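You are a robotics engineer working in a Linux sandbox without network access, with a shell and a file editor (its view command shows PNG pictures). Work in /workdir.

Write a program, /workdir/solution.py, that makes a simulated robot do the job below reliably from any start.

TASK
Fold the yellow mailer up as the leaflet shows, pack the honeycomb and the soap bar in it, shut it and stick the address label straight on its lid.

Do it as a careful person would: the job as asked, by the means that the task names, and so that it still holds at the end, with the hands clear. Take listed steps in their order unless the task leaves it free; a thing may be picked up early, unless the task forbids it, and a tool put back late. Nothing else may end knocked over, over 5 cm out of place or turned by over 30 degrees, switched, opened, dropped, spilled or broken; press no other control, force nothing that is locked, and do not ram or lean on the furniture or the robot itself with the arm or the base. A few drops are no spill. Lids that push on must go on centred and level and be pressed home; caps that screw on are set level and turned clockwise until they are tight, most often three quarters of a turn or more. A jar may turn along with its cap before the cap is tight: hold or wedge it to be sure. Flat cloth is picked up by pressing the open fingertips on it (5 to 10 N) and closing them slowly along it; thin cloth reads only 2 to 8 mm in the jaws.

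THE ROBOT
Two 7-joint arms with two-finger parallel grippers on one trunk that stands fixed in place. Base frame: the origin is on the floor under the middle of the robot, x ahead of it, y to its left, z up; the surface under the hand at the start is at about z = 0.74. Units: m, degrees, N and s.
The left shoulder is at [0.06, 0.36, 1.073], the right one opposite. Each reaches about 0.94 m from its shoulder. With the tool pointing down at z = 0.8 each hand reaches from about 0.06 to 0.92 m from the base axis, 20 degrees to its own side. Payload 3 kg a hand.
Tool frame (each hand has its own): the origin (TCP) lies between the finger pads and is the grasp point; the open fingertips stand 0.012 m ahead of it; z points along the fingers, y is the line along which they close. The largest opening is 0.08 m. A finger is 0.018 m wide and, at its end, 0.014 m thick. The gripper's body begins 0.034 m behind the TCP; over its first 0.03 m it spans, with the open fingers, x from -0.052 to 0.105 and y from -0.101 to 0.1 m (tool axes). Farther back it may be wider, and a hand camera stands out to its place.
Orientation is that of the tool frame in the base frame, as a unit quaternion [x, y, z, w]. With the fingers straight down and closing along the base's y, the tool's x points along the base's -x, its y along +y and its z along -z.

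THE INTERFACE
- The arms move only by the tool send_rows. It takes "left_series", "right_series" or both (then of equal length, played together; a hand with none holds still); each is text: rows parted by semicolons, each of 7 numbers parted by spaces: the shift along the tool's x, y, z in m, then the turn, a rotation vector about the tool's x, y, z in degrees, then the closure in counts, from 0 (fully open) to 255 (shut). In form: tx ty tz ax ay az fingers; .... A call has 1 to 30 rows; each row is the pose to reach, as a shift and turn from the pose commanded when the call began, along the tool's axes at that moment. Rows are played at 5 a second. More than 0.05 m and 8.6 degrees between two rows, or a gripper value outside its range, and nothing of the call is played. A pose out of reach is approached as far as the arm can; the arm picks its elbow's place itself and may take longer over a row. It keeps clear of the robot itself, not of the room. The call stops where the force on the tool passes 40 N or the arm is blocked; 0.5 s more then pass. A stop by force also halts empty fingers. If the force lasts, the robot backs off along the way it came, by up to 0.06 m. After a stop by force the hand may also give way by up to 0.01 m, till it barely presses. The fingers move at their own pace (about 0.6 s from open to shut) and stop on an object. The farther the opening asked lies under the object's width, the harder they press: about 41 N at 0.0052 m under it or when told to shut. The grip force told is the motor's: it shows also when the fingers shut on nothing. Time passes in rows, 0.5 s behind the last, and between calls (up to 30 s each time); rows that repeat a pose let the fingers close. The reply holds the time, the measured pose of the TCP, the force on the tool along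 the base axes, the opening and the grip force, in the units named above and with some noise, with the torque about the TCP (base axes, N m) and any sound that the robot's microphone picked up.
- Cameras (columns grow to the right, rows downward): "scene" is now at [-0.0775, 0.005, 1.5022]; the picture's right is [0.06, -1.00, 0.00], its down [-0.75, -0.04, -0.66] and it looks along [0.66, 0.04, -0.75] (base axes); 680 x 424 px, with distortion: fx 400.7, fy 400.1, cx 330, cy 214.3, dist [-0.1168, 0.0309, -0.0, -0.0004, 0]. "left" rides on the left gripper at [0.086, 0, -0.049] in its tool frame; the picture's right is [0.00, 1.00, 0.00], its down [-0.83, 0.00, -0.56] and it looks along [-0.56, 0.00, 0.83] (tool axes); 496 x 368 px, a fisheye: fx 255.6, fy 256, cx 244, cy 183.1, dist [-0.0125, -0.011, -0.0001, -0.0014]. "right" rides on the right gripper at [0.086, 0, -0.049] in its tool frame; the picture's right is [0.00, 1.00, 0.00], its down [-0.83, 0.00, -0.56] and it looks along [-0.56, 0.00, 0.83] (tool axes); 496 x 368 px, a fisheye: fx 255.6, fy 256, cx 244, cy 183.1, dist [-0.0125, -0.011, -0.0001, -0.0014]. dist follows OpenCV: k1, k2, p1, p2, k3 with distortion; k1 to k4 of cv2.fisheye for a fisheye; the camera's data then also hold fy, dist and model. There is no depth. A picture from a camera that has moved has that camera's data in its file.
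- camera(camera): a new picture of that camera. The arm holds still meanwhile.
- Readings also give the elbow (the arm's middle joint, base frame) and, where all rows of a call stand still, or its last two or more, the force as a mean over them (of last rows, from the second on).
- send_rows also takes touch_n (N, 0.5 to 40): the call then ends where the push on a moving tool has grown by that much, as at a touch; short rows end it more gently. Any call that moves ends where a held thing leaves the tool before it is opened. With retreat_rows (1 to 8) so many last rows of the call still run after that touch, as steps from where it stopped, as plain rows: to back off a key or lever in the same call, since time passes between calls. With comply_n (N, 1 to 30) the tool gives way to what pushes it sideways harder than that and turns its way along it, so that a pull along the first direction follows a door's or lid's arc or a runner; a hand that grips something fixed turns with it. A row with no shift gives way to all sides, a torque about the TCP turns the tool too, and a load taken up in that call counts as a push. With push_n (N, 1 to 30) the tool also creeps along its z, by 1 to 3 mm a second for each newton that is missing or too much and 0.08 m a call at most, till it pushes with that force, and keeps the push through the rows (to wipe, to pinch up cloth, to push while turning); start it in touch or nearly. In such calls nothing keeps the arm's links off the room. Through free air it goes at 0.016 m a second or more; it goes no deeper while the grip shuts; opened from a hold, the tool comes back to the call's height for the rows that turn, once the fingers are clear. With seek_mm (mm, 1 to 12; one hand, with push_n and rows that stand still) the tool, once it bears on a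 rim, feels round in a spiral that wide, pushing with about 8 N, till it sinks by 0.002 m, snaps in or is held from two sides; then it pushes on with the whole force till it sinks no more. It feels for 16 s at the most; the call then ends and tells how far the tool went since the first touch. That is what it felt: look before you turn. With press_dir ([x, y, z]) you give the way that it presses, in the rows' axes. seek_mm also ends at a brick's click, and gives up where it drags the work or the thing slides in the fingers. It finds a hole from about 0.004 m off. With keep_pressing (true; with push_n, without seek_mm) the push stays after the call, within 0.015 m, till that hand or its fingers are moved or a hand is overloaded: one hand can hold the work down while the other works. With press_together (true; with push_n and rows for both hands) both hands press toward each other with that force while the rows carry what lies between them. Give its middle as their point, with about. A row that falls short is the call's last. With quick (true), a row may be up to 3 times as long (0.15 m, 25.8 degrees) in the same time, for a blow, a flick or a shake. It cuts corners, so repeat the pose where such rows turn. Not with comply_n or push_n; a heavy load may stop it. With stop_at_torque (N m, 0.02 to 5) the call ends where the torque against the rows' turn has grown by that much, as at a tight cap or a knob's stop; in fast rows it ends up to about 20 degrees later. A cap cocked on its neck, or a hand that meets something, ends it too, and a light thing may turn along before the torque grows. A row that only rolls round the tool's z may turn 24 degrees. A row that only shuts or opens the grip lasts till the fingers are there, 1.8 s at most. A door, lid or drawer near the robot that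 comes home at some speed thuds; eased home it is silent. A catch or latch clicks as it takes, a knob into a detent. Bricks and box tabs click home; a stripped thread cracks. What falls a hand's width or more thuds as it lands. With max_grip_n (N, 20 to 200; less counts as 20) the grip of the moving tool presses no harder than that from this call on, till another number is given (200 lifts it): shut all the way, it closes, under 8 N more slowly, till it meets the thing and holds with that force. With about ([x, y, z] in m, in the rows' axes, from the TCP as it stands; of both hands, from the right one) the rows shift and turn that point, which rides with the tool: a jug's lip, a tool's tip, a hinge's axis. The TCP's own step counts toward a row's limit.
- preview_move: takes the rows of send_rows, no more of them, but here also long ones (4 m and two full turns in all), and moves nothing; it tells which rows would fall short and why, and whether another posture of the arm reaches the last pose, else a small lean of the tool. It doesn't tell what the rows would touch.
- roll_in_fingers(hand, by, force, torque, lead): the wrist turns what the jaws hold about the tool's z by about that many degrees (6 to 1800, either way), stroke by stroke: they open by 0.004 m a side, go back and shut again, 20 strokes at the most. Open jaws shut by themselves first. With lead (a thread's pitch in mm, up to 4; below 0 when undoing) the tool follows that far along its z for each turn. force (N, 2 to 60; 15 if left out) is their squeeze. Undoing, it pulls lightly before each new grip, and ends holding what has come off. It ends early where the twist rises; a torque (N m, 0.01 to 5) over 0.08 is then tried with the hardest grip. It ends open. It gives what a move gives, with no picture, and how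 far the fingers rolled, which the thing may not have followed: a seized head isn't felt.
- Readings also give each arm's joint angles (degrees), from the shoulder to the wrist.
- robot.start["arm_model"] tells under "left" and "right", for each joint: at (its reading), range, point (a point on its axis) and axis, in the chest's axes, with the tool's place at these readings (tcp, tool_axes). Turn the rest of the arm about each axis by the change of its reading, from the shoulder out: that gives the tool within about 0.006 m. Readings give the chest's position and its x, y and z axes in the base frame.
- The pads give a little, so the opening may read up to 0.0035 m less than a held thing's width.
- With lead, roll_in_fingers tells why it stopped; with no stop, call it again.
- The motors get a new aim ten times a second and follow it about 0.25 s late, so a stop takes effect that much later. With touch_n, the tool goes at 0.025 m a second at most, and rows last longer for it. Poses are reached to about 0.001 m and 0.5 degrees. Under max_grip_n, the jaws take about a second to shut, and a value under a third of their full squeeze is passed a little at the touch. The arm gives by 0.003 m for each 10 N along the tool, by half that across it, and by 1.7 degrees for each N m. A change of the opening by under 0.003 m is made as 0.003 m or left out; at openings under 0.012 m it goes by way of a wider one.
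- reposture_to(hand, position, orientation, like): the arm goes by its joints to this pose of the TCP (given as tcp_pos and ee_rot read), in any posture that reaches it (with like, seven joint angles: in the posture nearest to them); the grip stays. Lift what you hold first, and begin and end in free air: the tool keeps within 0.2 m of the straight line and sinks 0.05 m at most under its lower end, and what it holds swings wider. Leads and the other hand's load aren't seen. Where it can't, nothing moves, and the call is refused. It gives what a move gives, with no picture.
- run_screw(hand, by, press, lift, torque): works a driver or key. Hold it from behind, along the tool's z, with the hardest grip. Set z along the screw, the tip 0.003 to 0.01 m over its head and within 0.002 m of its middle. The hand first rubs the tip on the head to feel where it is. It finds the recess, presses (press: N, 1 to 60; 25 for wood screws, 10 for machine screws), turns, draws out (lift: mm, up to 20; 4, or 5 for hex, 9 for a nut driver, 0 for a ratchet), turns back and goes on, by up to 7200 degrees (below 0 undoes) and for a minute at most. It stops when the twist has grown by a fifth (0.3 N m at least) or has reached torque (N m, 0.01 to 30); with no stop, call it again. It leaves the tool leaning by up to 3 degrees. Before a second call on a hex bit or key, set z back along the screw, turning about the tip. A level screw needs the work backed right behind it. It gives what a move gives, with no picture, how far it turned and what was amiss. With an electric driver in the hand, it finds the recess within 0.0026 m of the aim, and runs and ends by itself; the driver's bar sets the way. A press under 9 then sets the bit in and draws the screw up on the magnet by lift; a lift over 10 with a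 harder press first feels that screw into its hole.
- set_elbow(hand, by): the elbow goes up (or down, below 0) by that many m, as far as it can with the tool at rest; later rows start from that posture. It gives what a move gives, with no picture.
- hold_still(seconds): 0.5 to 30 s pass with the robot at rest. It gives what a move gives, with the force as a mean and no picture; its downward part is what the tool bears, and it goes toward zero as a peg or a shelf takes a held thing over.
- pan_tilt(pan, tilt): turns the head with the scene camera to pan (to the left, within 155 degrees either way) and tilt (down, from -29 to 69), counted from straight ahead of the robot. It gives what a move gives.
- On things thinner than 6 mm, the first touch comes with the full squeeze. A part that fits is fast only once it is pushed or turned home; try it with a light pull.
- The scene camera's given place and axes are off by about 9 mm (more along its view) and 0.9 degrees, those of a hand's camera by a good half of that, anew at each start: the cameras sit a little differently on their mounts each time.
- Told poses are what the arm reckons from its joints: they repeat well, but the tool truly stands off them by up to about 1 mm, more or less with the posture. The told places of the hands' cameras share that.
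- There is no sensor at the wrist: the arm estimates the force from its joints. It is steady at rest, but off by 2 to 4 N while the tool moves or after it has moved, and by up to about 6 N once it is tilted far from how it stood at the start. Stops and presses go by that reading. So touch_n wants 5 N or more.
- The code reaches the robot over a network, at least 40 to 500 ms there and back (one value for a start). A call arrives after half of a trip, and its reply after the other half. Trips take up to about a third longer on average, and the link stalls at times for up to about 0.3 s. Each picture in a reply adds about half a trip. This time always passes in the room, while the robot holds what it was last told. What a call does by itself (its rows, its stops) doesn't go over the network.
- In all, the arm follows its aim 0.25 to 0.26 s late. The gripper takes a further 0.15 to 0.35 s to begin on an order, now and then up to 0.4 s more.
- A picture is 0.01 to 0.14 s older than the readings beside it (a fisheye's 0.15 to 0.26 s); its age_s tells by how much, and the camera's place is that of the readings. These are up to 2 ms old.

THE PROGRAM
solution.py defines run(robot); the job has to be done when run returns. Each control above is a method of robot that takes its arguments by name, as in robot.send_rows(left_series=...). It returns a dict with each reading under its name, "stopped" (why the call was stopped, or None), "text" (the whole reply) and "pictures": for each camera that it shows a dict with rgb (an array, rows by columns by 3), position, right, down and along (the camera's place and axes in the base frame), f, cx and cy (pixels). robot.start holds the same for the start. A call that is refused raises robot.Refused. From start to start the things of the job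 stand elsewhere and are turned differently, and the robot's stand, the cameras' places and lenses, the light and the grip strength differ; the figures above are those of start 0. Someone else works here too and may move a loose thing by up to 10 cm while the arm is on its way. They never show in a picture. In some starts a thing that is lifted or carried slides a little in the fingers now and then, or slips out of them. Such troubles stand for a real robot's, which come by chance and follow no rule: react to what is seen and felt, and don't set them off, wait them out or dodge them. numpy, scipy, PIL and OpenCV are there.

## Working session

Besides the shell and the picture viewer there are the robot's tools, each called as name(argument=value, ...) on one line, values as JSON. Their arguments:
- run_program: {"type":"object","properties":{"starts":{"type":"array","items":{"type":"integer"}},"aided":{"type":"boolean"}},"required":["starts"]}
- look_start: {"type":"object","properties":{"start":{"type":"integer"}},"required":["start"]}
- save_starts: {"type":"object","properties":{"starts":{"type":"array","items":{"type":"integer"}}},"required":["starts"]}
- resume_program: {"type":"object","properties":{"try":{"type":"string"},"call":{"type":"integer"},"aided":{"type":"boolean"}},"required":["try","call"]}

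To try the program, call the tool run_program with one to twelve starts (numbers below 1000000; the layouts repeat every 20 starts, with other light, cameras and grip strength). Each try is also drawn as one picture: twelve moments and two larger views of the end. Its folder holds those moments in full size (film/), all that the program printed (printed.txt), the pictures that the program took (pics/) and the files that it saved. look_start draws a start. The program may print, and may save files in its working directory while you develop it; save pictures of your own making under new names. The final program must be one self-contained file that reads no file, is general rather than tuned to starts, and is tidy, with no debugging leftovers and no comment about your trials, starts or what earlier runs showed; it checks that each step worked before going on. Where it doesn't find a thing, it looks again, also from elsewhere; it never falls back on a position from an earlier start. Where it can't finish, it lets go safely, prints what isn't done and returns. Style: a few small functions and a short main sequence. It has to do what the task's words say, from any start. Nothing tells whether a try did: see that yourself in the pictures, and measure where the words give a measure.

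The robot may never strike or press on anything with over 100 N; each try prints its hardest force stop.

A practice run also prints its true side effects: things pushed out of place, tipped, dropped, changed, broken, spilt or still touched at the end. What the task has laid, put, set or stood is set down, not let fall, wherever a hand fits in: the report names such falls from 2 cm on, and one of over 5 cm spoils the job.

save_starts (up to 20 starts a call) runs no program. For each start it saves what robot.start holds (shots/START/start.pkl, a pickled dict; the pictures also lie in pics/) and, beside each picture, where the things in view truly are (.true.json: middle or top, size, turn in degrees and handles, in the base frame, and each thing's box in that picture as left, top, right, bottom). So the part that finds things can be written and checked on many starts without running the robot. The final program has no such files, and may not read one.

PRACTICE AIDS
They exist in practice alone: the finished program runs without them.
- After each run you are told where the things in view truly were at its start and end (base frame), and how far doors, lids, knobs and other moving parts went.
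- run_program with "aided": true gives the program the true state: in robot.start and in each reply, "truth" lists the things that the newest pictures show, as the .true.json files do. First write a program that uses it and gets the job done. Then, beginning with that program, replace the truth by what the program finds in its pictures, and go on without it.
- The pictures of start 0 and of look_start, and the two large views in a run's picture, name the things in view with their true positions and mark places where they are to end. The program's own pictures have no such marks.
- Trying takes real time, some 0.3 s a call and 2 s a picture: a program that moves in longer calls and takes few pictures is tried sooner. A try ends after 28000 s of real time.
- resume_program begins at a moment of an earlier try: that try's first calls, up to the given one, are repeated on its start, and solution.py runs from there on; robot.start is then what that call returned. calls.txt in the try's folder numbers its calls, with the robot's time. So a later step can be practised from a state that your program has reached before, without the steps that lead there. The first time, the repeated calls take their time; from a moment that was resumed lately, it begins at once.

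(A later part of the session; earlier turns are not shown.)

```bash
cd /workdir && cat src/f_*.py src/g_*.py
```

```text
# ---------------------------------------------------------------- front and back walls

def wall_grip(u, depth, slope, lean=0, gap=None, tilt=0, slack=0):
    """Jaws on the front wall, depth off its crease, with the base tilted up about the back crease."""
    return Pose((u, 61.5, 1.5) + (123 - slack) * rising(tilt) + depth * rising(slope), astride(slope, lean), gap)


def lifting_pad(share, push, depth=10):
    """The open hand whose near pad bears on the front wall's edge, a share of the way up."""
    arm = 123 * rising(39 * share) + 62 * rising(39 * share + 14 * share ** 0.5)
    return tip((30, 61.5, 1.5) + arm * (1 - push / length(arm)), astride(75 - 20 * share), 80, (0, 40, 12 - depth))


def need_card(arm, what):
    need(1 < arm.opening < 6, f'the {what} is not in the jaws')


def slide(rig, arm, place):
    """Takes the mailer along by the hand that holds it."""
    grip, rig.box = arm.here, place
    arm.go(grip.moved(w=1), grip, step=12)


def take_front_wall(rig):
    """The left hand holds the lid down; the right lifts the front wall by its edge and grips it."""
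    lifter, holder = rig.right, rig.left
    lay_out(rig)
    rig.go({holder: [presser(-30, 190, 120), presser(-30, 190, 15)],
            lifter: [lifting_pad(0, -8).moved(w=w) for w in (120, 25)]}, 30)
    holder.go(presser(-30, 190, -4), step=4)
    need_unmoved(rig)
    lifter.go(lifting_pad(0, -8), lifting_pad(0, 5.5), step=4)
    lifter.go(*[lifting_pad(share, 5.5 * (1 - share ** 2)) for share in (0.01, 0.04, *span(0, 1, 0.1))], step=12)
    lifter.go(lifting_pad(1, 0, 14), step=6)
    for gap in (64, 48, 32, 20, 10):
        lifter.jaws(gap, 1)
    lifter.jaws(0)
    need_card(lifter, 'front wall')
    holder.go(presser(-30, 190, 40), presser(150, 150, 200), step=20)
    lifter.go(*[wall_grip(30, 58, 60, tilt=tilt) for tilt in span(50, 0, 5)], step=15)


def fold_walls(rig):
    """Swings the base over onto the lid to crease the back wall, and back; then creases the front wall."""
    lifter, holder = rig.right, rig.left

    def swing(start, end, slack):
        lifter.go(*[wall_grip(30, depth, 60 + 0.4 * tilt, tilt=tilt, slack=slack) for tilt in span(start, end, 5)], step=15)
    slide(rig, lifter, on_table(np.clip(470, rig.edge + 90, rig.edge + 170), rig.box.p[1]))
    need(lifter.feel(wall_grip(30, 24, 60), 2), 'the front crease does not meet the table')
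    depth = (lifter.local(lifter.measured()).p[2] - 0.7) / sin(60)
    lifter.go(wall_grip(30, depth, 60))
    slide(rig, lifter, on_table(np.clip(470, rig.edge - 30, rig.edge + 170), rig.box.p[1]))
    holder.go(presser(55, 210, 60, 45, 30), presser(55, 210, 12, 45, 30), step=20)
    holder.go(presser(55, 210, -3, 45, 30), step=4)
    swing(0, 105, 3)
    holder.go(presser(55, 210, 30, 45, 30), presser(200, 210, 150, 45, 30), presser(330, 100, 260), step=20)
    swing(105, 135, 4)
    rig.wait(10)
    swing(135, 0, 2)
    slide(rig, lifter, station(rig, -1))
    lifter.go(wall_grip(30, depth, 112))
    rig.wait(10)
    lifter.go(wall_grip(30, depth, 63))
    need_card(lifter, 'front wall')
    lifter.jaws(33)
    lifter.go(lifter.here.back(70), step=20)
    rig.folds.update(front=63, back=65, lid=0)
    look(rig, 'front', 'back', 'lid')


# ---------------------------------------------------------------- side walls

# A fingertip's way with a flap: the flap's angle, the spot (u, v) that it touches, the hand's bearing and
# lean, and the angle to which the flap's wall gives way.
FLAP_WAYS = {
    'back ear': [(-14, 139, 97, 0, 39, 65), (0, 139, 97, 0, 39, 65), (25, 139, 97, 0, 40, 72), (60, 133, 93, -20, 35, 74),
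                 (90, 131, 90, -42, 26, 69), (115, 130, 90, -58, 24, 63), (135, 128, 90, -62, 25, 57), (153, 127, 90, -62, 28, 52)],
    'front ear': [(-15, 129, -104, -38, 28, 87), (145, 129, -104, -38, 28, 87)],
    'wing': [(-22, 123, 199, 18, 45, 89), (20, 116, 195, 18, 45, 89), (60, 111, 195, -5, 40, 89), (90, 108, 194, -30, 38, 89),
             (120, 105, 193, -50, 43, 89), (140, 108, 192, -57, 46, 89), (162, 118, 191, -65, 50, 89)],
}
LOOSE = {'harmless': ('short by', 'left the tool')}
ASIDE = tip((330, -30, 170), leaning(0, 10))


def fold_flap(arm, flap, wall=None):
    """A fingertip folds a flap far in and holds it there, so that it springs back to about square."""
    way = np.transpose(FLAP_WAYS[flap])

    def finger(angle):
        u, v, toward, lean, yielded = (np.interp(angle, way[0], column) for column in way[1:])
        folds = {'front': wall or yielded, 'back': wall or yielded, 'lid': -7, f'right {flap}': angle}
        panel, axes = panel_poses(folds)[f'right {flap}'], leaning(toward, lean)
        outward = -panel.R[:, 2]
        return tip(panel.points((u, v, 0)) + outward * (np.abs(outward @ axes[:, :2]) @ (9, 14)), axes, 0)
    start, top = way[0, 0], way[0, -1]
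    arm.go(finger(start).back(80))
    arm.set_elbow()
    arm.go(*map(finger, (start, *span(start, top, 10))), step=12)
    arm.rig.wait(6)
    arm.go(*map(finger, span(top, 65, 10)), finger(65).back(80), step=15)
    arm.rig.folds[f'{arm.name} {flap}'] = 88


def hold(slope):
    """Jaws on the top of the front wall, toward the hand's own side."""
    return wall_grip(55, 44, slope, 25) if slope < 89 else wall_grip(55, 50, slope, 25)


def grip_front_wall(arm):
    grip = hold(arm.rig.folds['front'])
    arm.go(grip.moved(w=80).jaws(36))
    arm.set_elbow()
    arm.go(grip.back(50), step=12)
    need_unmoved(arm.rig)
    arm.go(grip, step=12)
    arm.jaws(0, 5)
    need_card(arm, 'front wall')


def leave_front_wall(arm):
    arm.jaws(33)
    arm.go(arm.here.back(70), tip((220, -40, 190), leaning(0, 10)), step=25)


def bring(rig, side):
    """Slides the mailer to where a hand (1 right, -1 left) can work beside it."""
    for _ in range(4):
        look(rig)
        if rig.box.distance(station(rig, side)) < 15:
            return
        grip_front_wall(rig.left)
        slide(rig, rig.left, station(rig, side))
        leave_front_wall(rig.left)
    raise Trouble('the mailer does not follow the hand')


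def tipping(tilt):
    """The motion that lifts the mailer's front and leaves its back edge on the table."""
    return hinged(np.array([0, 63, 0]), U, -tilt)


def lift_side(arm):
    """The other hand tips the mailer back, so that a fingertip gets under the side flap.
    The fingertip folds the flap up while the mailer comes down again."""
    rig, holder = arm.rig, arm.rig.other(arm)
    grip, angles = holder.here, span(0, 80, 2.5)
    tilts = np.interp(angles, (10, 40), (24, 0))

    def finger(angle, tilt=0, beyond=0):
        slope, reach = max(59, angle), 132 - angle / 20 + beyond
        edge = tipping(tilt).points((88.5 + reach * cos(angle), -24, 1.5 + reach * sin(angle)))
        axes = leaning(np.interp(angle, (30, 65), (0, -20)), 31)
        return tip(edge - 17 * np.array([cos(slope), 0, sin(slope)]), axes, 0, (-9, -14, 12))
    arm.go(finger(0, 24, 25).moved(w=70))
    arm.set_elbow()
    holder.go(*[tipping(tilt) * grip for tilt in span(0, 24, 3)], step=10)
    arm.go(finger(0, 24, 25), finger(0, 24, 8).moved(w=-4), finger(0, 24), step=8)
    rig.go({holder: [tipping(tilt) * grip for tilt in tilts], arm: list(map(finger, angles, tilts))})
    rig.wait(3)
    arm.go(*map(finger, span(80, 20, 10)), finger(20, 0, 25), step=20)


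def fold_ears(rig, arm, *ears):
    holder = rig.other(arm)
    bring(rig, arm.side)
    grip_front_wall(holder)
    for ear in ears:
        upright = ear == 'front ear' and rig.folds['front'] > 87
        if ear == 'front ear' and not upright:
            holder.go(hold(87))
        fold_flap(arm, ear, 90 if upright else None)
    holder.go(hold(rig.folds['front']))
    leave_front_wall(holder)
    look(rig, *[f'{arm.name} {ear}' for ear in ears])


def heel(behind=0, w=31, gap=None):
    """Jaws astride the front wall's end, so deep that the hand's body leans on the folded back ear."""
    return Pose((80, behind - 60.3, w), astride(96, 10), gap)


def prop_walls(rig):
    """Props both walls upright with the right hand."""
    left, right = rig.arms
    grip_front_wall(left)
    rig.go({left: [wall_grip(55, 44, 90, 25)], right: [heel(30, 150, 77), heel(30, 100)]})
    right.set_elbow()
    right.go(heel(30, 50), step=10)
    right.go(heel(30, 36), heel(15, 33), heel(), step=3)
    right.jaws(0, 6)
    need_card(right, 'front wall')
    leave_front_wall(left)
    rig.box, _ = sight(rig, mailer_views(rig, 'scene', 'left'), {**rig.folds, 'front': 91, 'back': 89})


def roller(inner, outer=90):
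    """Open jaws about the side flap, whose inner and outer wall rise at these angles from the outside."""
    def toward(angle):
        return np.array([cos(angle), 0, sin(angle)])
    tilt, depth = np.interp(inner, (150, 180, 230, 270), (28, 22, 8, 0)), np.interp(inner, (180, 240), (44, 39))
    pad = (88.5, 0, 1.5) + 63 * toward(outer) + 7 * toward((outer + inner) / 2) + depth * toward(inner) + 1.5 * toward(inner - 90)
    if inner < 180 - tilt:
        pad += 14 * toward(-tilt)
    gap = 60 if inner <= 150 else (90.5 - pad[0]) / cos(tilt) + np.interp(inner, (150, 170), (16, 0))
    return tip(pad + gap / 2 * toward(-tilt), turn(V, tilt) @ leaning(-90), gap)


def pinch(w, gap=None):
    return tip((85.5, 0, w), leaning(-90), gap)


def roll_in(arm):
    """Rolls the inner wall in over the ears until it hangs beside the outer one."""
    arm.go(roller(30, 30).moved(30), roller(30, 30))
    arm.go(*[roller(inner, np.interp(inner, (30, 60, 100, 130, 150), (30, 52, 72, 85, 88))) for inner in span(30, 150, 12)], step=15, **LOOSE)
    for start, end in ((150, 180), (180, 210), (210, 240), (240, 255), (255, 270)):
        arm.go(*map(roller, span(start, end, 5)), roller(end), step=5, **LOOSE)


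def press_rim(arm, give):
    if arm.lag[2] < give:
        arm.feel(pinch(6), give, 1.5)
    arm.rig.wait(2)


def press_home(arm):
    """Pinches the side wall upright and presses on its rim with the palm until both tabs click."""
    rig, holder = arm.rig, arm.rig.other(arm)
    rig.clicks = 0
    for give in (8, 9, 10, 11):
        arm.go(*[pinch(25, 10)] * 5, step=3, **LOOSE)
        press_rim(arm, 2.5)
        holder.go(*[hinged(np.array([0, -61.5, 1.5]), U, share * (holder.here.slope - 88.5)) * holder.here for share in (0.3, 0.6, 1)], **LOOSE)
        press_rim(arm, give)
        if rig.clicks < 2:
            arm.jaws(0, 5, **LOOSE)
        arm.jaws(22, **LOOSE)
        if rig.clicks >= 2:
            break
    need(rig.clicks >= 2, 'the tabs of the side wall do not click home')
    press_rim(arm, 11)
    arm.go(pinch(22, 30), pinch(22), pinch(80), step=12)
    arm.go(pinch(110).moved(120, -30), ASIDE)


def close_side(arm):
    lift_side(arm)
    roll_in(arm)
    press_home(arm)
    arm.rig.folds.update({f'{arm.name} {panel}': 90 for panel in ('outer wall', 'rim', 'inner wall')}, front=89.5, back=88)


def close_left_side(rig):
    bring(rig, -1)
    prop_walls(rig)
    close_side(rig.left)
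    rig.right.go(*[heel(0, 34, 77)] * 4, heel(0, 110), tip((200, -30, 170), leaning(0, 10)), step=25)


def close_right_side(rig):
    bring(rig, 1)
    grip_front_wall(rig.left)
    close_side(rig.right)
    leave_front_wall(rig.left)
```

```bash
cd /workdir && cat src/h_*.py src/i_*.py src/m_*.py src/z_*.py; cat dev/k2.py dev/build.py dev/ed.py
```

```text
# ---------------------------------------------------------------- packing and shutting

PLACES = {'honeycomb': (-25, 22), 'soap bar': (29, 25.5)}  # u, and how low the fingertips get
HINGE = np.array([0, 62.5, 64])
# The open hand that shuts the lid: the lid's slope, how far along it the rear fingertip lies, the jaws' slope and gap.
LID_WAY = [(112, 108, 105, 80), (95, 108, 102, 80), (75, 100, 102, 80), (50, 90, 102, 80), (50, 90, 103, 59), (46, 90, 89, 51),
           (42, 90, 78, 43.5), (36, 90, 66, 36), (28, 90, 58, 36), (21, 90, 52, 37), (20, 92, 75, 44), (17, 92, 85, 60),
           (10, 92, 90, 70), (4, 92, 90, 70), (0, 92, 90, 70), (-1.5, 92, 90, 70)]


def pack(rig, name):
    arm, (u, depth) = rig.left, PLACES[name]

    def carrier(u, v, w):
        return tip((-u, v, w), leaning(-90))
    bring(rig, -1)
    rest(rig)
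    good = look_for_goods(rig).get(name)
    need(good, f'the {name} is not in sight')
    good, lean = pick(rig, name, good)
    arm.go(good_grip(arm, good, name, lean, 28), carrier(-230, -20, 40), step=20)
    need_unmoved(rig)
    arm.go(carrier(-200, -20, 88), carrier(u, -20, 88), carrier(u, 5, 88), step=20)
    arm.go(carrier(u, 5, depth + 4), touch_n=12)
    release_good(arm, carrier(u, 5, depth))
    arm.go(carrier(u, -20, 130), carrier(-200, -20, 130))


def tuck_grip(u, lean, slope=98, bend=0, press=0, gap=None):
    """Jaws on the tuck flap, which is bent forward from a lid at slope."""
    return Pose(HINGE + u * U + (120 - press) * rising(slope) + 40 * rising(slope - bend), astride(slope - bend, lean), gap)


def hold_tuck(arm, u, lean):
    """Grips the tuck flap from above and presses the mailer on the table with it."""
    above = tuck_grip(u, lean, gap=80).moved(0, 8, 60)
    arm.go(above.moved(130, -30), above)
    arm.set_elbow()
    need_unmoved(arm.rig)
    arm.go(tuck_grip(u, lean), step=15)
    for gap in (60, 42, 30, 17, 8):
        arm.jaws(gap, 1)
    arm.jaws(0)
    need_card(arm, 'tuck flap')
    arm.go(tuck_grip(u, lean, press=2))


def fold_wings(rig):
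    bring(rig, -1)
    hold_tuck(rig.left, 35, 15)
    fold_flap(rig.right, 'wing')
    rig.left.jaws(48)
    rig.left.go(rig.left.here.moved(0, 7, 50), rig.left.here.moved(170, -23, 50))
    hold_tuck(rig.right, 10, 10)
    fold_flap(rig.left, 'wing')


def lid_hand(lid, along, slope, gap):
    return tip(HINGE + along * rising(lid) + 1.5 * rising(lid + 90), astride(slope), gap, (0, -gap / 2, 12))


def shut_lid(rig):
    """The left hand presses on the rim; the right creases the tuck flap, steers it in and presses the lid down."""
    left, right = rig.arms

    def bend_tuck(start, end):
        right.go(*[tuck_grip(10, 10, np.interp(bend, (0, 65, 120), (98, 105, 130)), bend, 1) for bend in span(start, end, 10)], step=10)
    left.go(tip((152, 0, 130), leaning(0, 40)), tip((92, 0, 72), leaning(0, 40)), step=20)
    left.set_elbow()
    need(left.feel(tip((92, 0, 52), leaning(0, 40)), 3.5), 'the rim is not under the fingertip')
    right.low_elbow = False
    bend_tuck(0, 120)
    rig.wait(6)
    bend_tuck(120, 70)
    right.jaws(33)
    right.go(right.here.moved(*45 * rising(35)))
    right.low_elbow = True
    right.go(right.here.moved(w=90), lid_hand(*LID_WAY[0]).moved(0, -10, 70))
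    right.set_elbow()
    for row in LID_WAY:
        right.go(*[lid_hand(*row)] * 3, step=12 if row[3] == 80 else 4, harmless=('short by', 'left the tool'))
        need(row[0] < 8 or length(right.lag) < 5, 'the lid is caught on its way down')
    rig.wait(5)
    right.go(lid_hand(20, 92, 90, 70), step=5)
    left.go(left.here.back(60), step=15)
    rig.folds.update(lid=91, tuck=90)
    look(rig, 'lid')




# ---------------------------------------------------------------- the label

ON_LID = Pose((14, 2, 65))
LABEL_POSTURE = [-40, 60, 60, 110, -50, 80, -40]
AWAY = tip((560, 330, 600), leaning())


def label_ways(arm, lean):
    """Poses with the jaws on the label's near left corner, in the label's frame: how to get under it,
    peel it off, carry it, lay it down far edge first, and slide out from under it."""
    def grip(slope, out=20):
        axes = turn(U, 90 - slope) @ turn(V, -lean) @ leaning(0 if arm.side > 0 else 180)
        return tip((-35, -16.7, 0) + out * rising(slope), axes)
    under = grip(60).moved(0, -4.3, -20)
    return {'over': [under.moved(0, -25, 140)],
            'under': [under.moved(v=-22).jaws(34), under.moved(v=-13)],
            'take': [under, grip(60)],
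            'peel': [*map(grip, span(60, 90, 5)), *[grip(90).moved(w=8)] * 2],
            'lift': [grip(80).moved(0, 10, 40), grip(80).moved(0, 30, 110)],
            'bring': [grip(80).moved(0, 56, 110), grip(80).moved(0, 56, 75)],
            'lay': [grip(45 + angle * 35 / 81).moved(*66.7 * (V + rising(angle))) for angle in span(86, 0, 5)],
            'leave': [grip(45, 45)]}


def reach_for_label(rig, label):
    """Takes a hand over the label that can go all the way. Returns its arm and its ways."""
    near = length(label.points((-35, -17, 0))[:2] - rig.left.shoulder) < 840
    for arm, lean in [(rig.left, 10), (rig.right, 15)][::1 if near else -1] + [(rig.left, 25)]:
        ways = label_ways(arm, lean)
        if arm is rig.left:
            rig.right.go(rig.right.at(on_table(0, 0), AWAY))
        stages = [arm.local(label * ways[name][0]) for name in ('over', 'under', 'take', 'lift')]
        stages += [arm.local(rig.box * ON_LID * ways[name][-1]) for name in ('bring', 'lay')]
        if arm.swing_to(stages[0].moved(100, 40, 40), LABEL_POSTURE) and arm.can_follow(stages):
            arm.go(stages[0])
            return arm, ways
        for each in rig.arms:
            each.swing_to(each.at(on_table(0, 0), REST))
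    raise Trouble('the label is out of reach')


def stick_label(rig):
    look(rig)
    rest(rig)
    label = look_for_label(rig)
    arm, ways = reach_for_label(rig, label)
    holder, lid = rig.other(arm), rig.box * ON_LID

    def go(frame, way, step):
        arm.go(*[arm.local(frame * pose) for pose in ways[way]], step=step)
    seen, share = find_label(rig.view(arm.name, label.p, 170, LABEL_HEIGHT))
    need(share > 0.7 and seen.distance(label) < 25, 'the label is not where it was')
    go(seen, 'under', 20)
    go(seen, 'take', 6)
    arm.jaws(0, 5)
    go(seen, 'peel', 4)
    need(arm.lag[2] > -3, 'the label does not come off its feeder')
    go(seen, 'lift', 15)
    go(lid, 'bring', 20)
    go(lid, 'lay', 6)
    holder.go(holder.at(lid, tip((250, 83, 200), leaning(30, 15), 0)))
    holder.set_elbow()
    holder.go(*[holder.at(lid, tip(spot, leaning(60, 35))) for spot in ((155, 83, 80), (5, 33, 60), (5, 33, 12))], step=25)
    holder.feel(holder.here.moved(w=-22), 3.5)
    arm.jaws(12)
    go(lid, 'leave', 3)
    arm.go(arm.here.moved(0, -40, 80))
    rest(rig, arm)
    for u, v in ((0, 0), (35, 0), (35, -35), (0, -35), (-35, -35), (-35, 0), (-35, 35), (0, 35), (35, 35)):
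        spot = holder.at(lid, tip((u, v, 0), leaning()))
        holder.go(holder.here.moved(w=20), spot.moved(w=20), spot.moved(w=5), step=15)
        holder.go(*[spot.moved(w=-3)] * 2, step=2)
    look(rig, 'lid')
    rest(rig)
    find_label(rig.view('scene', lid.p, 170, ON_LID.p[2]))
# ---------------------------------------------------------------- the job

def steps():
    return [('find the things', survey),
            ('make room', lambda rig: persist(rig, park_goods)),
            ('lift the front wall', lambda rig: persist(rig, take_front_wall)),
            ('fold the front and back walls', fold_walls),
            ('fold the left ears', lambda rig: persist(rig, fold_ears, rig.left, 'back ear', 'front ear', tries=2)),
            ('fold the right back ear', lambda rig: persist(rig, fold_ears, rig.right, 'back ear', tries=2)),
            ('close the left side', close_left_side),
            ('fold the last ear', lambda rig: persist(rig, fold_ears, rig.right, 'front ear', tries=2)),
            ('close the right side', close_right_side),
            ('pack the honeycomb', lambda rig: persist(rig, pack, 'honeycomb')),
            ('pack the soap bar', lambda rig: persist(rig, pack, 'soap bar')),
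            ('fold the wings', fold_wings),
            ('shut the lid', shut_lid),
            ('stick the label on', stick_label)]


def run(robot):
    rig, todo = Rig(robot), steps()
    try:
        while todo:
            todo[0][1](rig)
            todo.pop(0)
    except (Trouble, robot.Refused) as trouble:
        print(f'Stopped: {trouble}. Not done:', ', '.join(name for name, _ in todo))
        let_go(rig)


# ---------------------------------------------------------------- dev only
import pickle, base64, sys, traceback, time
SHORT={'front wall':'F','back wall':'B','left front ear':'lfe','right front ear':'rfe','left back ear':'lbe','right back ear':'rbe','left outer wall':'Lo','left wall top':'Lt','left inner wall':'Li','right outer wall':'Ro','right wall top':'Rt','right inner wall':'Ri','lid':'lid','left lid wing':'lw','right lid wing':'rw','tuck flap':'tuck'}
D={'rig':None,'n':0,'log':None,'prev':{}}
def log(*a):
    if D['log'] is None: D['log']=open('log.txt','w')
    print(*a,file=D['log'],flush=True)
def ints(x,k=0): return ','.join('%.*f'%(k,v) for v in x)
def where():
    skip={'call','where','send','go','jaws','wait','picture','view','run','_run','persist','step','<listcomp>','<dictcomp>','feel','wrapped','set_elbow','play','rise'}
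    return '<'.join(['%s:%d'%(f.name,f.lineno) for f in traceback.extract_stack()[::-1] if f.name not in skip|{'<lambda>','swing_to','slide','press_rim'} and 'solution' in f.filename][:1])
class Spy:
    def __init__(s,r):
        s._r=r; s.start=dict(r.start); s.Refused=r.Refused
        s.start.setdefault('arm_model',{'left':{'point':[[.06,.36,0]]},'right':{'point':[[.06,-.36,0]]}})
    def __getattr__(s,name):
        def call(**kw):
            flush(); D['n']+=1
            try: r=getattr(s._r,name)(**kw)
            except s._r.Refused as e: log(D['n'],name,where(),'REFUSED',e); raise
            D['pending']=(D['n'],name,where(),r)
            if name!='send_rows': flush()
            return r
        return call
def flush():
    if not D.get('pending'): return
    n,name,wh,r=D.pop('pending'); rig=D['rig']; s='%d %s %s'%(n,{'send_rows':'','hold_still':'wait'}.get(name,name),wh)
    if 'left_tcp_pos' in r and name!='hold_still':
        keep=rig.reply; rig.reply=r
        for a in rig.arms:
            q=a.reading('joint angles'); lim=np.minimum(q-[-164,-99,-164,6,-164,-33,-209],[164,99,164,174,164,179,119]-q)
            if name=='send_rows' and not r['stopped'] and np.abs(a.lag-D['prev'].get(a,0)).max()>1.6: s+=' %slag(%s)'%(a.name[0],ints(a.lag)); D['prev'][a]=a.lag
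            if lim.min()<3 or q[5]<8 or a.name+' hand out of reach' in r.get('text',''): s+=' %sq(%s)'%(a.name[0],ints(q))
            if abs(a.opening-D['prev'].get(a.name,0))>1.5: s+=' %so=%.1f'%(a.name[0],a.opening); D['prev'][a.name]=a.opening
        rig.reply=keep
    T={t['name']:t for t in r.get('truth',[])}; D.setdefault('T',{}).update(T); D['now']=T
    for k,v in SHORT.items():
        t=T.get('yellow mailer '+k)
        if t and abs(t['now']-D['prev'].get(v,0))>1.9: s+=' %s=%.0f'%(v,t['now']); D['prev'][v]=t['now']
    m=T.get('yellow mailer')
    if m:
        e=np.r_[rig.box.inverse().points(np.array(m['centre'])*1000),wrap(m['yaw']-rig.box.yaw),m['tilt']]
        if np.abs(e-D['prev'].get('e',0)).max()>1.5: s+=' box(%s)'%ints(e); D['prev']['e']=e
    for k in ('honeycomb','soap bar','address label','label feeder'):
        t=T.get(k)
        if t:
            c=np.r_[np.array(t['centre'])*1000,t['yaw'],t['tilt']]
            if np.abs(c-D['prev'].setdefault(k,c)).max()>2.5:
                D['prev'][k]=c; B=on_table(m['centre'][0]*1000,m['centre'][1]*1000,m['yaw']) if m else rig.box
                s+=' %s(%s)'%(k[:5],ints([*B.inverse().points(c[:3]),wrap(c[3]-B.yaw),c[4]]))
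    ex=[l for l in r.get('text','').split('\n') if l and not l.startswith(('t:','left_','right_','chest','head','left joints allow','right joints allow','stops so far','picture'))]
    if ex and name!='camera': s+=' ! '+' / '.join(ex)[:260]
    log(s)
def wrap_fn(owner,name,after):
    f=getattr(owner,name) if owner else globals()[name]
    def wrapped(*a,**k):
        try: r=f(*a,**k)
        except Trouble as e:
            flush()
            if not getattr(e,'seen',0): e.seen=1; log('TROUBLE',e,where())
            raise
        after(r,*a); return r
    setattr(owner,name,wrapped) if owner else globals().update({name:wrapped})
wrap_fn(Rig,'__init__',lambda r,rig,robot:(D.update(rig=rig),restore(rig)))
wrap_fn(Rig,'send',lambda r,*a:flush())
wrap_fn(None,'need',lambda *a:None)
def err(name,P):
    t=D.get('T',{}).get(name)
    return '' if not t else 'err %s %.1f'%(ints(P.p[:2]-np.array(t['centre'][:2])*1000,1),wrap(P.yaw-t['yaw'],180))
wrap_fn(None,'sight',lambda r,rig,cams,*a:log('  sight',len(cams),ints([*r[0].p[:2],r[0].yaw],1),err('yellow mailer',r[0]),ints([r[1][k] for k in ('back','lid') if k in r[1]]),'share %.2f'%D['share']))
wrap_fn(None,'crease_angle',lambda r,*a:log('  crease',a[3],r))
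wrap_fn(None,'locate',lambda r,*a:D.update(share=r[1]))
wrap_fn(None,'find_good',lambda r,v,name,*a:log('  good',name,r and (ints([*r[0].p[:2],r[0].yaw]),err(name,r[0]),round(r[1],2))))
wrap_fn(None,'find_label',lambda r,*a:log('  label',ints([*r[0].p[:2],r[0].yaw]),err('address label',r[0]),round(r[1],2)))
wrap_fn(None,'measure_table',lambda r,rig:log('  table',rig.edge,rig.left_end,round(rig.feeder_side)))
def plain(x):
    if isinstance(x,Pose): return ('P',x.p.tolist(),x.R.tolist(),None if x.gap is None else float(x.gap))
    if isinstance(x,dict): return {k:plain(v) for k,v in x.items()}
    return x.tolist() if hasattr(x,'tolist') else x
def unplain(x):
    if isinstance(x,tuple) and x[:1]==('P',): return Pose(x[1],np.array(x[2]),x[3])
    return {k:unplain(v) for k,v in x.items()} if isinstance(x,dict) else x
def dump(rig): return plain({'rig':{k:v for k,v in vars(rig).items() if k not in('robot','reply','arms','left','right')},'aims':{a.name:a.aim for a in rig.arms}})
def restore(rig):
    if STATE:
        D['n'],s=min(((n,unplain(s)) for n,s in STATE),key=lambda x:sum(a.aim.distance(x[1]['aims'][a.name]) for a in rig.arms)); vars(rig).update(s['rig'])
        for a in rig.arms: a.low_elbow=True
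        for a in rig.arms: a.aim=s['aims'][a.name]
_steps=steps
def steps():
    def mk(i,f):
        def step(rig):
            log('STEP',i,D['n'],'t%.0f'%rig.reply['t'],'real%.0f'%(time.time()-T0)); open('states.txt','a').write(repr((i,D['n'],dump(rig)))+'\n')
            if i>LAST: raise SystemExit
            try: f(rig)
            except Trouble as e:
                print('step',i,'call',D['n'],e)
                if HALT: raise SystemExit
                raise
        return step
    return [(n,mk(i,f)) for i,(n,f) in enumerate(_steps()+[('end',lambda rig:None)]) if i>=FIRST]
_run=run; T0=time.time()
def run(robot):
    try: _run(Spy(robot))
    except SystemExit: pass
"""offline IK on src poses (mm)"""
import pickle,glob,json,numpy as np
from scipy.spatial.transform import Rotation as Rot
exec(''.join(open(f).read() for f in sorted(glob.glob('/workdir/src/[a-i]_*.py'))))
AM=pickle.load(open('/workdir/shots/0/start.pkl','rb'))['arm_model']; CH=np.array([0,0,1.073])
LO,HI=np.array(AM['left']['range']).T
ARR={h:[np.array(AM[h][k],float) for k in ('at','point','axis','tcp','tool_axes')] for h in ('left','right')}
def rodr(a,t):
    K=np.array([[0,-a[2],a[1]],[a[2],0,-a[0]],[-a[1],a[0],0]]); return np.eye(3)+np.sin(t)*K+(1-np.cos(t))*K@K
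def fk(h,q):
    at_,P,A,tcp,TA=ARR[h]; R=np.eye(3); t=np.zeros(3); T=[]
    for i in range(7):
        ax=R@A[i]; ax=ax/np.linalg.norm(ax); pt=R@P[i]+t; Q=rodr(ax,np.radians(q[i]-at_[i])); R=Q@R; t=Q@(t-pt)+pt; T.append((pt+CH,ax))
    return R@tcp+t+CH,R@TA.T,T
def ik(h,q,P,n=30):
    q=np.array(q,float); p,R=P.p/1000,P.R
    for _ in range(n):
        a,A,T=fk(h,q); e=np.r_[p-a,Rot.from_matrix(R@A.T).as_rotvec()*0.3]
        if np.linalg.norm(e)<2e-4: break
        J=np.array([np.r_[np.cross(ax,a-pt),ax*0.3] for pt,ax in T]).T
        for _ in range(3):
            d=np.degrees(J.T@np.linalg.solve(J@J.T+1e-5*np.eye(6),e)); bad=((q>=HI)&(d>0))|((q<=LO)&(d<0))
            if not bad.any(): break
            J[:,bad]=0
        q=np.clip(q+d*min(1,20/max(1e-9,np.abs(d).max())),LO,HI)
    return q,np.linalg.norm(e)*1000
def track(h,q,path):
    out=[]; a=path[0]
    for b in path:
        rv=turn_vector(a.R,b.R); n=int(max(length(b.p-a.p)/25,length(rv)/8))+1
        for i in range(1,n+1):
            q,e=ik(h,q,Pose(a.p+(b.p-a.p)*i/n,a.R@turn(rv,i/n)),8); out.append(np.r_[q,e,1000*fk(h,q)[2][3][0]])
        a=b
    return np.array(out)
def judge(h,like,path):
    q,e=ik(h,like,path[0],60)
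    if e>2: return -99,'--'
    Q=track(h,q,path); m=np.minimum(Q[:,:7]-LO,HI-Q[:,:7]).min(0); m[5]=min(m[5],Q[:,5].min()); err=Q[:,7].max()
    return (m.min() if err<1.5 else -err),'j%d%3.0f%s ez%.0f'%(m.argmin()+1,m.min(),'!%.0f'%err if err>1.5 else '',Q[:,10].min())
def layouts():
    for i in range(20):
        T={}
        for f in glob.glob('/workdir/shots/%d/pics/*.true.json'%i): T.update({t['name']:t for t in json.load(open(f))['things']})
        yield i,T
"""build.py [final] | [last=N] [run=NNN_startK first=I] [halt=0] [extra=file]"""
import sys,glob
A=dict(a.split('=') for a in sys.argv[1:] if '=' in a)
s=''.join(open(f).read() for f in sorted(glob.glob('/workdir/src/[a-m]_*.py')))
if 'final' not in sys.argv:
    first,call,state=0,0,None
    if 'run' in A:
        first=int(A['first']); state=[]
        for d in [glob.glob('/workdir/runs/'+r)[0] for r in A['run'].split(',')]:
            x=[x for x in map(eval,open(d+'/states.txt')) if x[0]==first][0]; print(d,'call',x[1]); state.append(x[1:])
    if 'extra' in A: s+='\n\n'+open(A['extra']).read()
    s+='\nFIRST,LAST,CALL,HALT,STATE=%r\n'%((first,int(A.get('last',99)),call,int(A.get('halt',1)),state),)+open('/workdir/src/z_debug.py').read()
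open('/workdir/solution.py','w').write(s); compile(s,'solution.py','exec')
def sub(f,old,new):
    p='/workdir/src/'+f+'.py'; s=open(p).read(); assert s.count(old)==1,(f,s.count(old),old[:60]); open(p,'w').write(s.replace(old,new))
def fn(f,name,new):
    """replace a top-level function (or a method if new is indented)"""
    import re
    p='/workdir/src/'+f+'.py'; s=open(p).read(); ind='    ' if new.lstrip('\n').startswith('    ') else ''
    m=re.search(r'^%sdef %s\(.*?\n(?=\n+%s[^ \n]|\n+[^ \n]|\n*\Z)'%(ind,name,ind),s,re.S|re.M); assert m,name
    t=s[:m.start()]+new.strip('\n')+'\n'+s[m.end():] if new.strip() else s[:m.start()]+s[m.end():].lstrip('\n')
    open(p,'w').write(t)
```

```bash
cd /workdir && cat dev/lg.sh; echo; cat runs/088_start107/log.txt | cut -c1-400 | head; echo; grep -n "" runs/088_start103/log.txt | tail -12 | cut -c1-330; echo; tail -8 runs/088_start106/log.txt | cut -c1-300; cat dev/t6.py | head -50; cat dev/pc.py
```

```text
#!/bin/bash
# lg.sh RUN [from call] [to call]: informative lines of a log
awk -v a=${2:-0} -v b=${3:-99999} '{ if ($1 ~ /^[0-9]+$/) n=$1; if (n>=a && n<=b) print }' /workdir/runs/$1*/log.txt | sed -E 's/<[a-z_:0-9<>]*//; s/ set_elbow/ e/; s/ \(the readings.*//; s/; the commanded.*//; s/out of reach, approached as far as the arm can/OOR/' | { [ -n "$NOQ" ] && sed -E 's/ [lr]q\([^)]*\)//g' || cat; } | grep -Ev '^[0-9]+ +(wait|camera|e)? *[a-z_:<0-9]* *$' | cut -c1-${W:-170}

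STEP 0 0 t0 real0
1 pan_tilt survey:615 lo=80.0 ro=80.0 box(31,574,1,37,0)
2  survey:616
3 reposture_to survey:618 REFUSED it found no way there; nothing moved
TROUBLE an arm cannot get out of the way survey:618

184:160  drag:777 llag(4,0,6) box(23,6,1,32,0)
185:161 set_elbow drag:777
186:162 set_elbow drag:777
187:163  drag:777 llag(2,0,6) rlag(-5,2,6) box(106,7,1,58,0)
188:164 set_elbow drag:777
189:165  drag:779 llag(0,-1,-2) rlag(0,0,-0) box(-19,14,2,-18,0)
190:166  look:678 lq(-21,9,48,163,-67,1,40) ! stopped in row 2 (left hand): the arm was blocked (arm near the robot's body); the commanded pose is now the measured one
191:TROUBLE stopped in row 2 (left hand): the arm was blocked (arm near the robot's body); the commanded pose is now the measured one look:678
192:167  let_go:637 lq(-21,9,48,163,-67,1,40) lo=15.0
193:168 set_elbow let_go:637
194:169  let_go:638 lq(-20,5,50,167,-45,-1,23) ! stopped in row 2 (left hand): the arm was blocked (arm near the robot's body); the commanded pose is now the measured one
195:TROUBLE stopped in row 2 (left hand): the arm was blocked (arm near the robot's body); the commanded pose is now the measured one let_go:638

69  let_go:638
70  rest:576
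71  rest:577
72 wait look_for_goods:649
73 camera look_for_goods:649
  good honeycomb ('377,401,-148', 'err 1.2,-0.7 -3.2', 0.85)
  good soap bar None
TROUBLE a good is not in sight park_goods:733
exec(open('/workdir/dev/t1.py').read().split("if __name__")[0]); sys.path.insert(0,'/workdir/dev'); import pc
def load(p):
    d=json.load(open(p[:-4]+'.json')); d['rgb']=cv2.imread(p)[:,:,::-1].copy(); d.setdefault('model','pinhole'); return d
def state(run,i):
    x=[x for x in map(eval,open(glob.glob('/workdir/runs/'+run)[0]+'/states.txt')) if x[0]==i][0]
    def un(x):
        if isinstance(x,tuple) and x[:1]==('P',): return Pose(x[1],np.array(x[2]),x[3])
        return {k:un(v) for k,v in x.items()} if isinstance(x,dict) else x
    return x[1],un(x[2])['rig']
def cam(p): return p.split('_')[-1][:-4]
if __name__=='__main__':
    run=sys.argv[1]; n,R=state(run,1); P=[p for c,p in pc.pics(run).items() if c<=n][:9]; mid=R['box'].points((0,60,0))[:2]
    print(R['box'].p,R['box'].yaw,{k:(m.p.round(1).tolist(),turn_vector(np.eye(3),m.R).round(2).tolist()) for k,m in R['mounts'].items()})
    I=[]
    for p in P[1:7]+P[8:9]:
        v=View(load(p),R['mounts'][cam(p)],mid,340); I.append(paint(v,[R['box'].points(s) for s in mailer({})],2))
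    I.append(cv2.resize(cv2.imread(P[2]),I[0].shape[:2])); grid(I,4)
"""pc.py RUN call [call..] : path of the picture taken at a call (n-th camera call)"""
import sys,glob,re,cv2,numpy as np
def pics(run):
    d=glob.glob('/workdir/runs/'+run)[0]
    calls=[int(l.split()[0]) for l in open(d+'/calls.txt') if l.split()[-1]=='camera']
    return dict(zip(calls,[p for p in sorted(glob.glob(d+'/pics/*.png'),key=lambda p:int(p.split('/')[-1].split('_')[0])) if not p.split('/')[-1].startswith('000')]))
def near(run,call,cam=''):
    P={k:v for k,v in pics(run).items() if cam in v.split('/')[-1]}; return P[max(k for k in P if k<=call)]
if __name__=='__main__':
    I=[]
    for a in sys.argv[2:]:
        r,c,*cam=a.split(':'); im=cv2.imread(near(r,int(c),*cam)); t=np.zeros((424,680,3),np.uint8); t[:im.shape[0],:im.shape[1]]=im; I.append(t)
    n=int(sys.argv[1])
    while len(I)%n: I.append(I[0]*0)
    cv2.imwrite('/tmp/m.png',np.vstack([np.hstack(I[i:i+n]) for i in range(0,len(I),n)]))
```

```bash
cd /workdir; nproc; free -g
```

```text
2
               total        used        free      shared  buff/cache   available
Mem:               3           0           3           0           0           3
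Swap:              0           0           0
```

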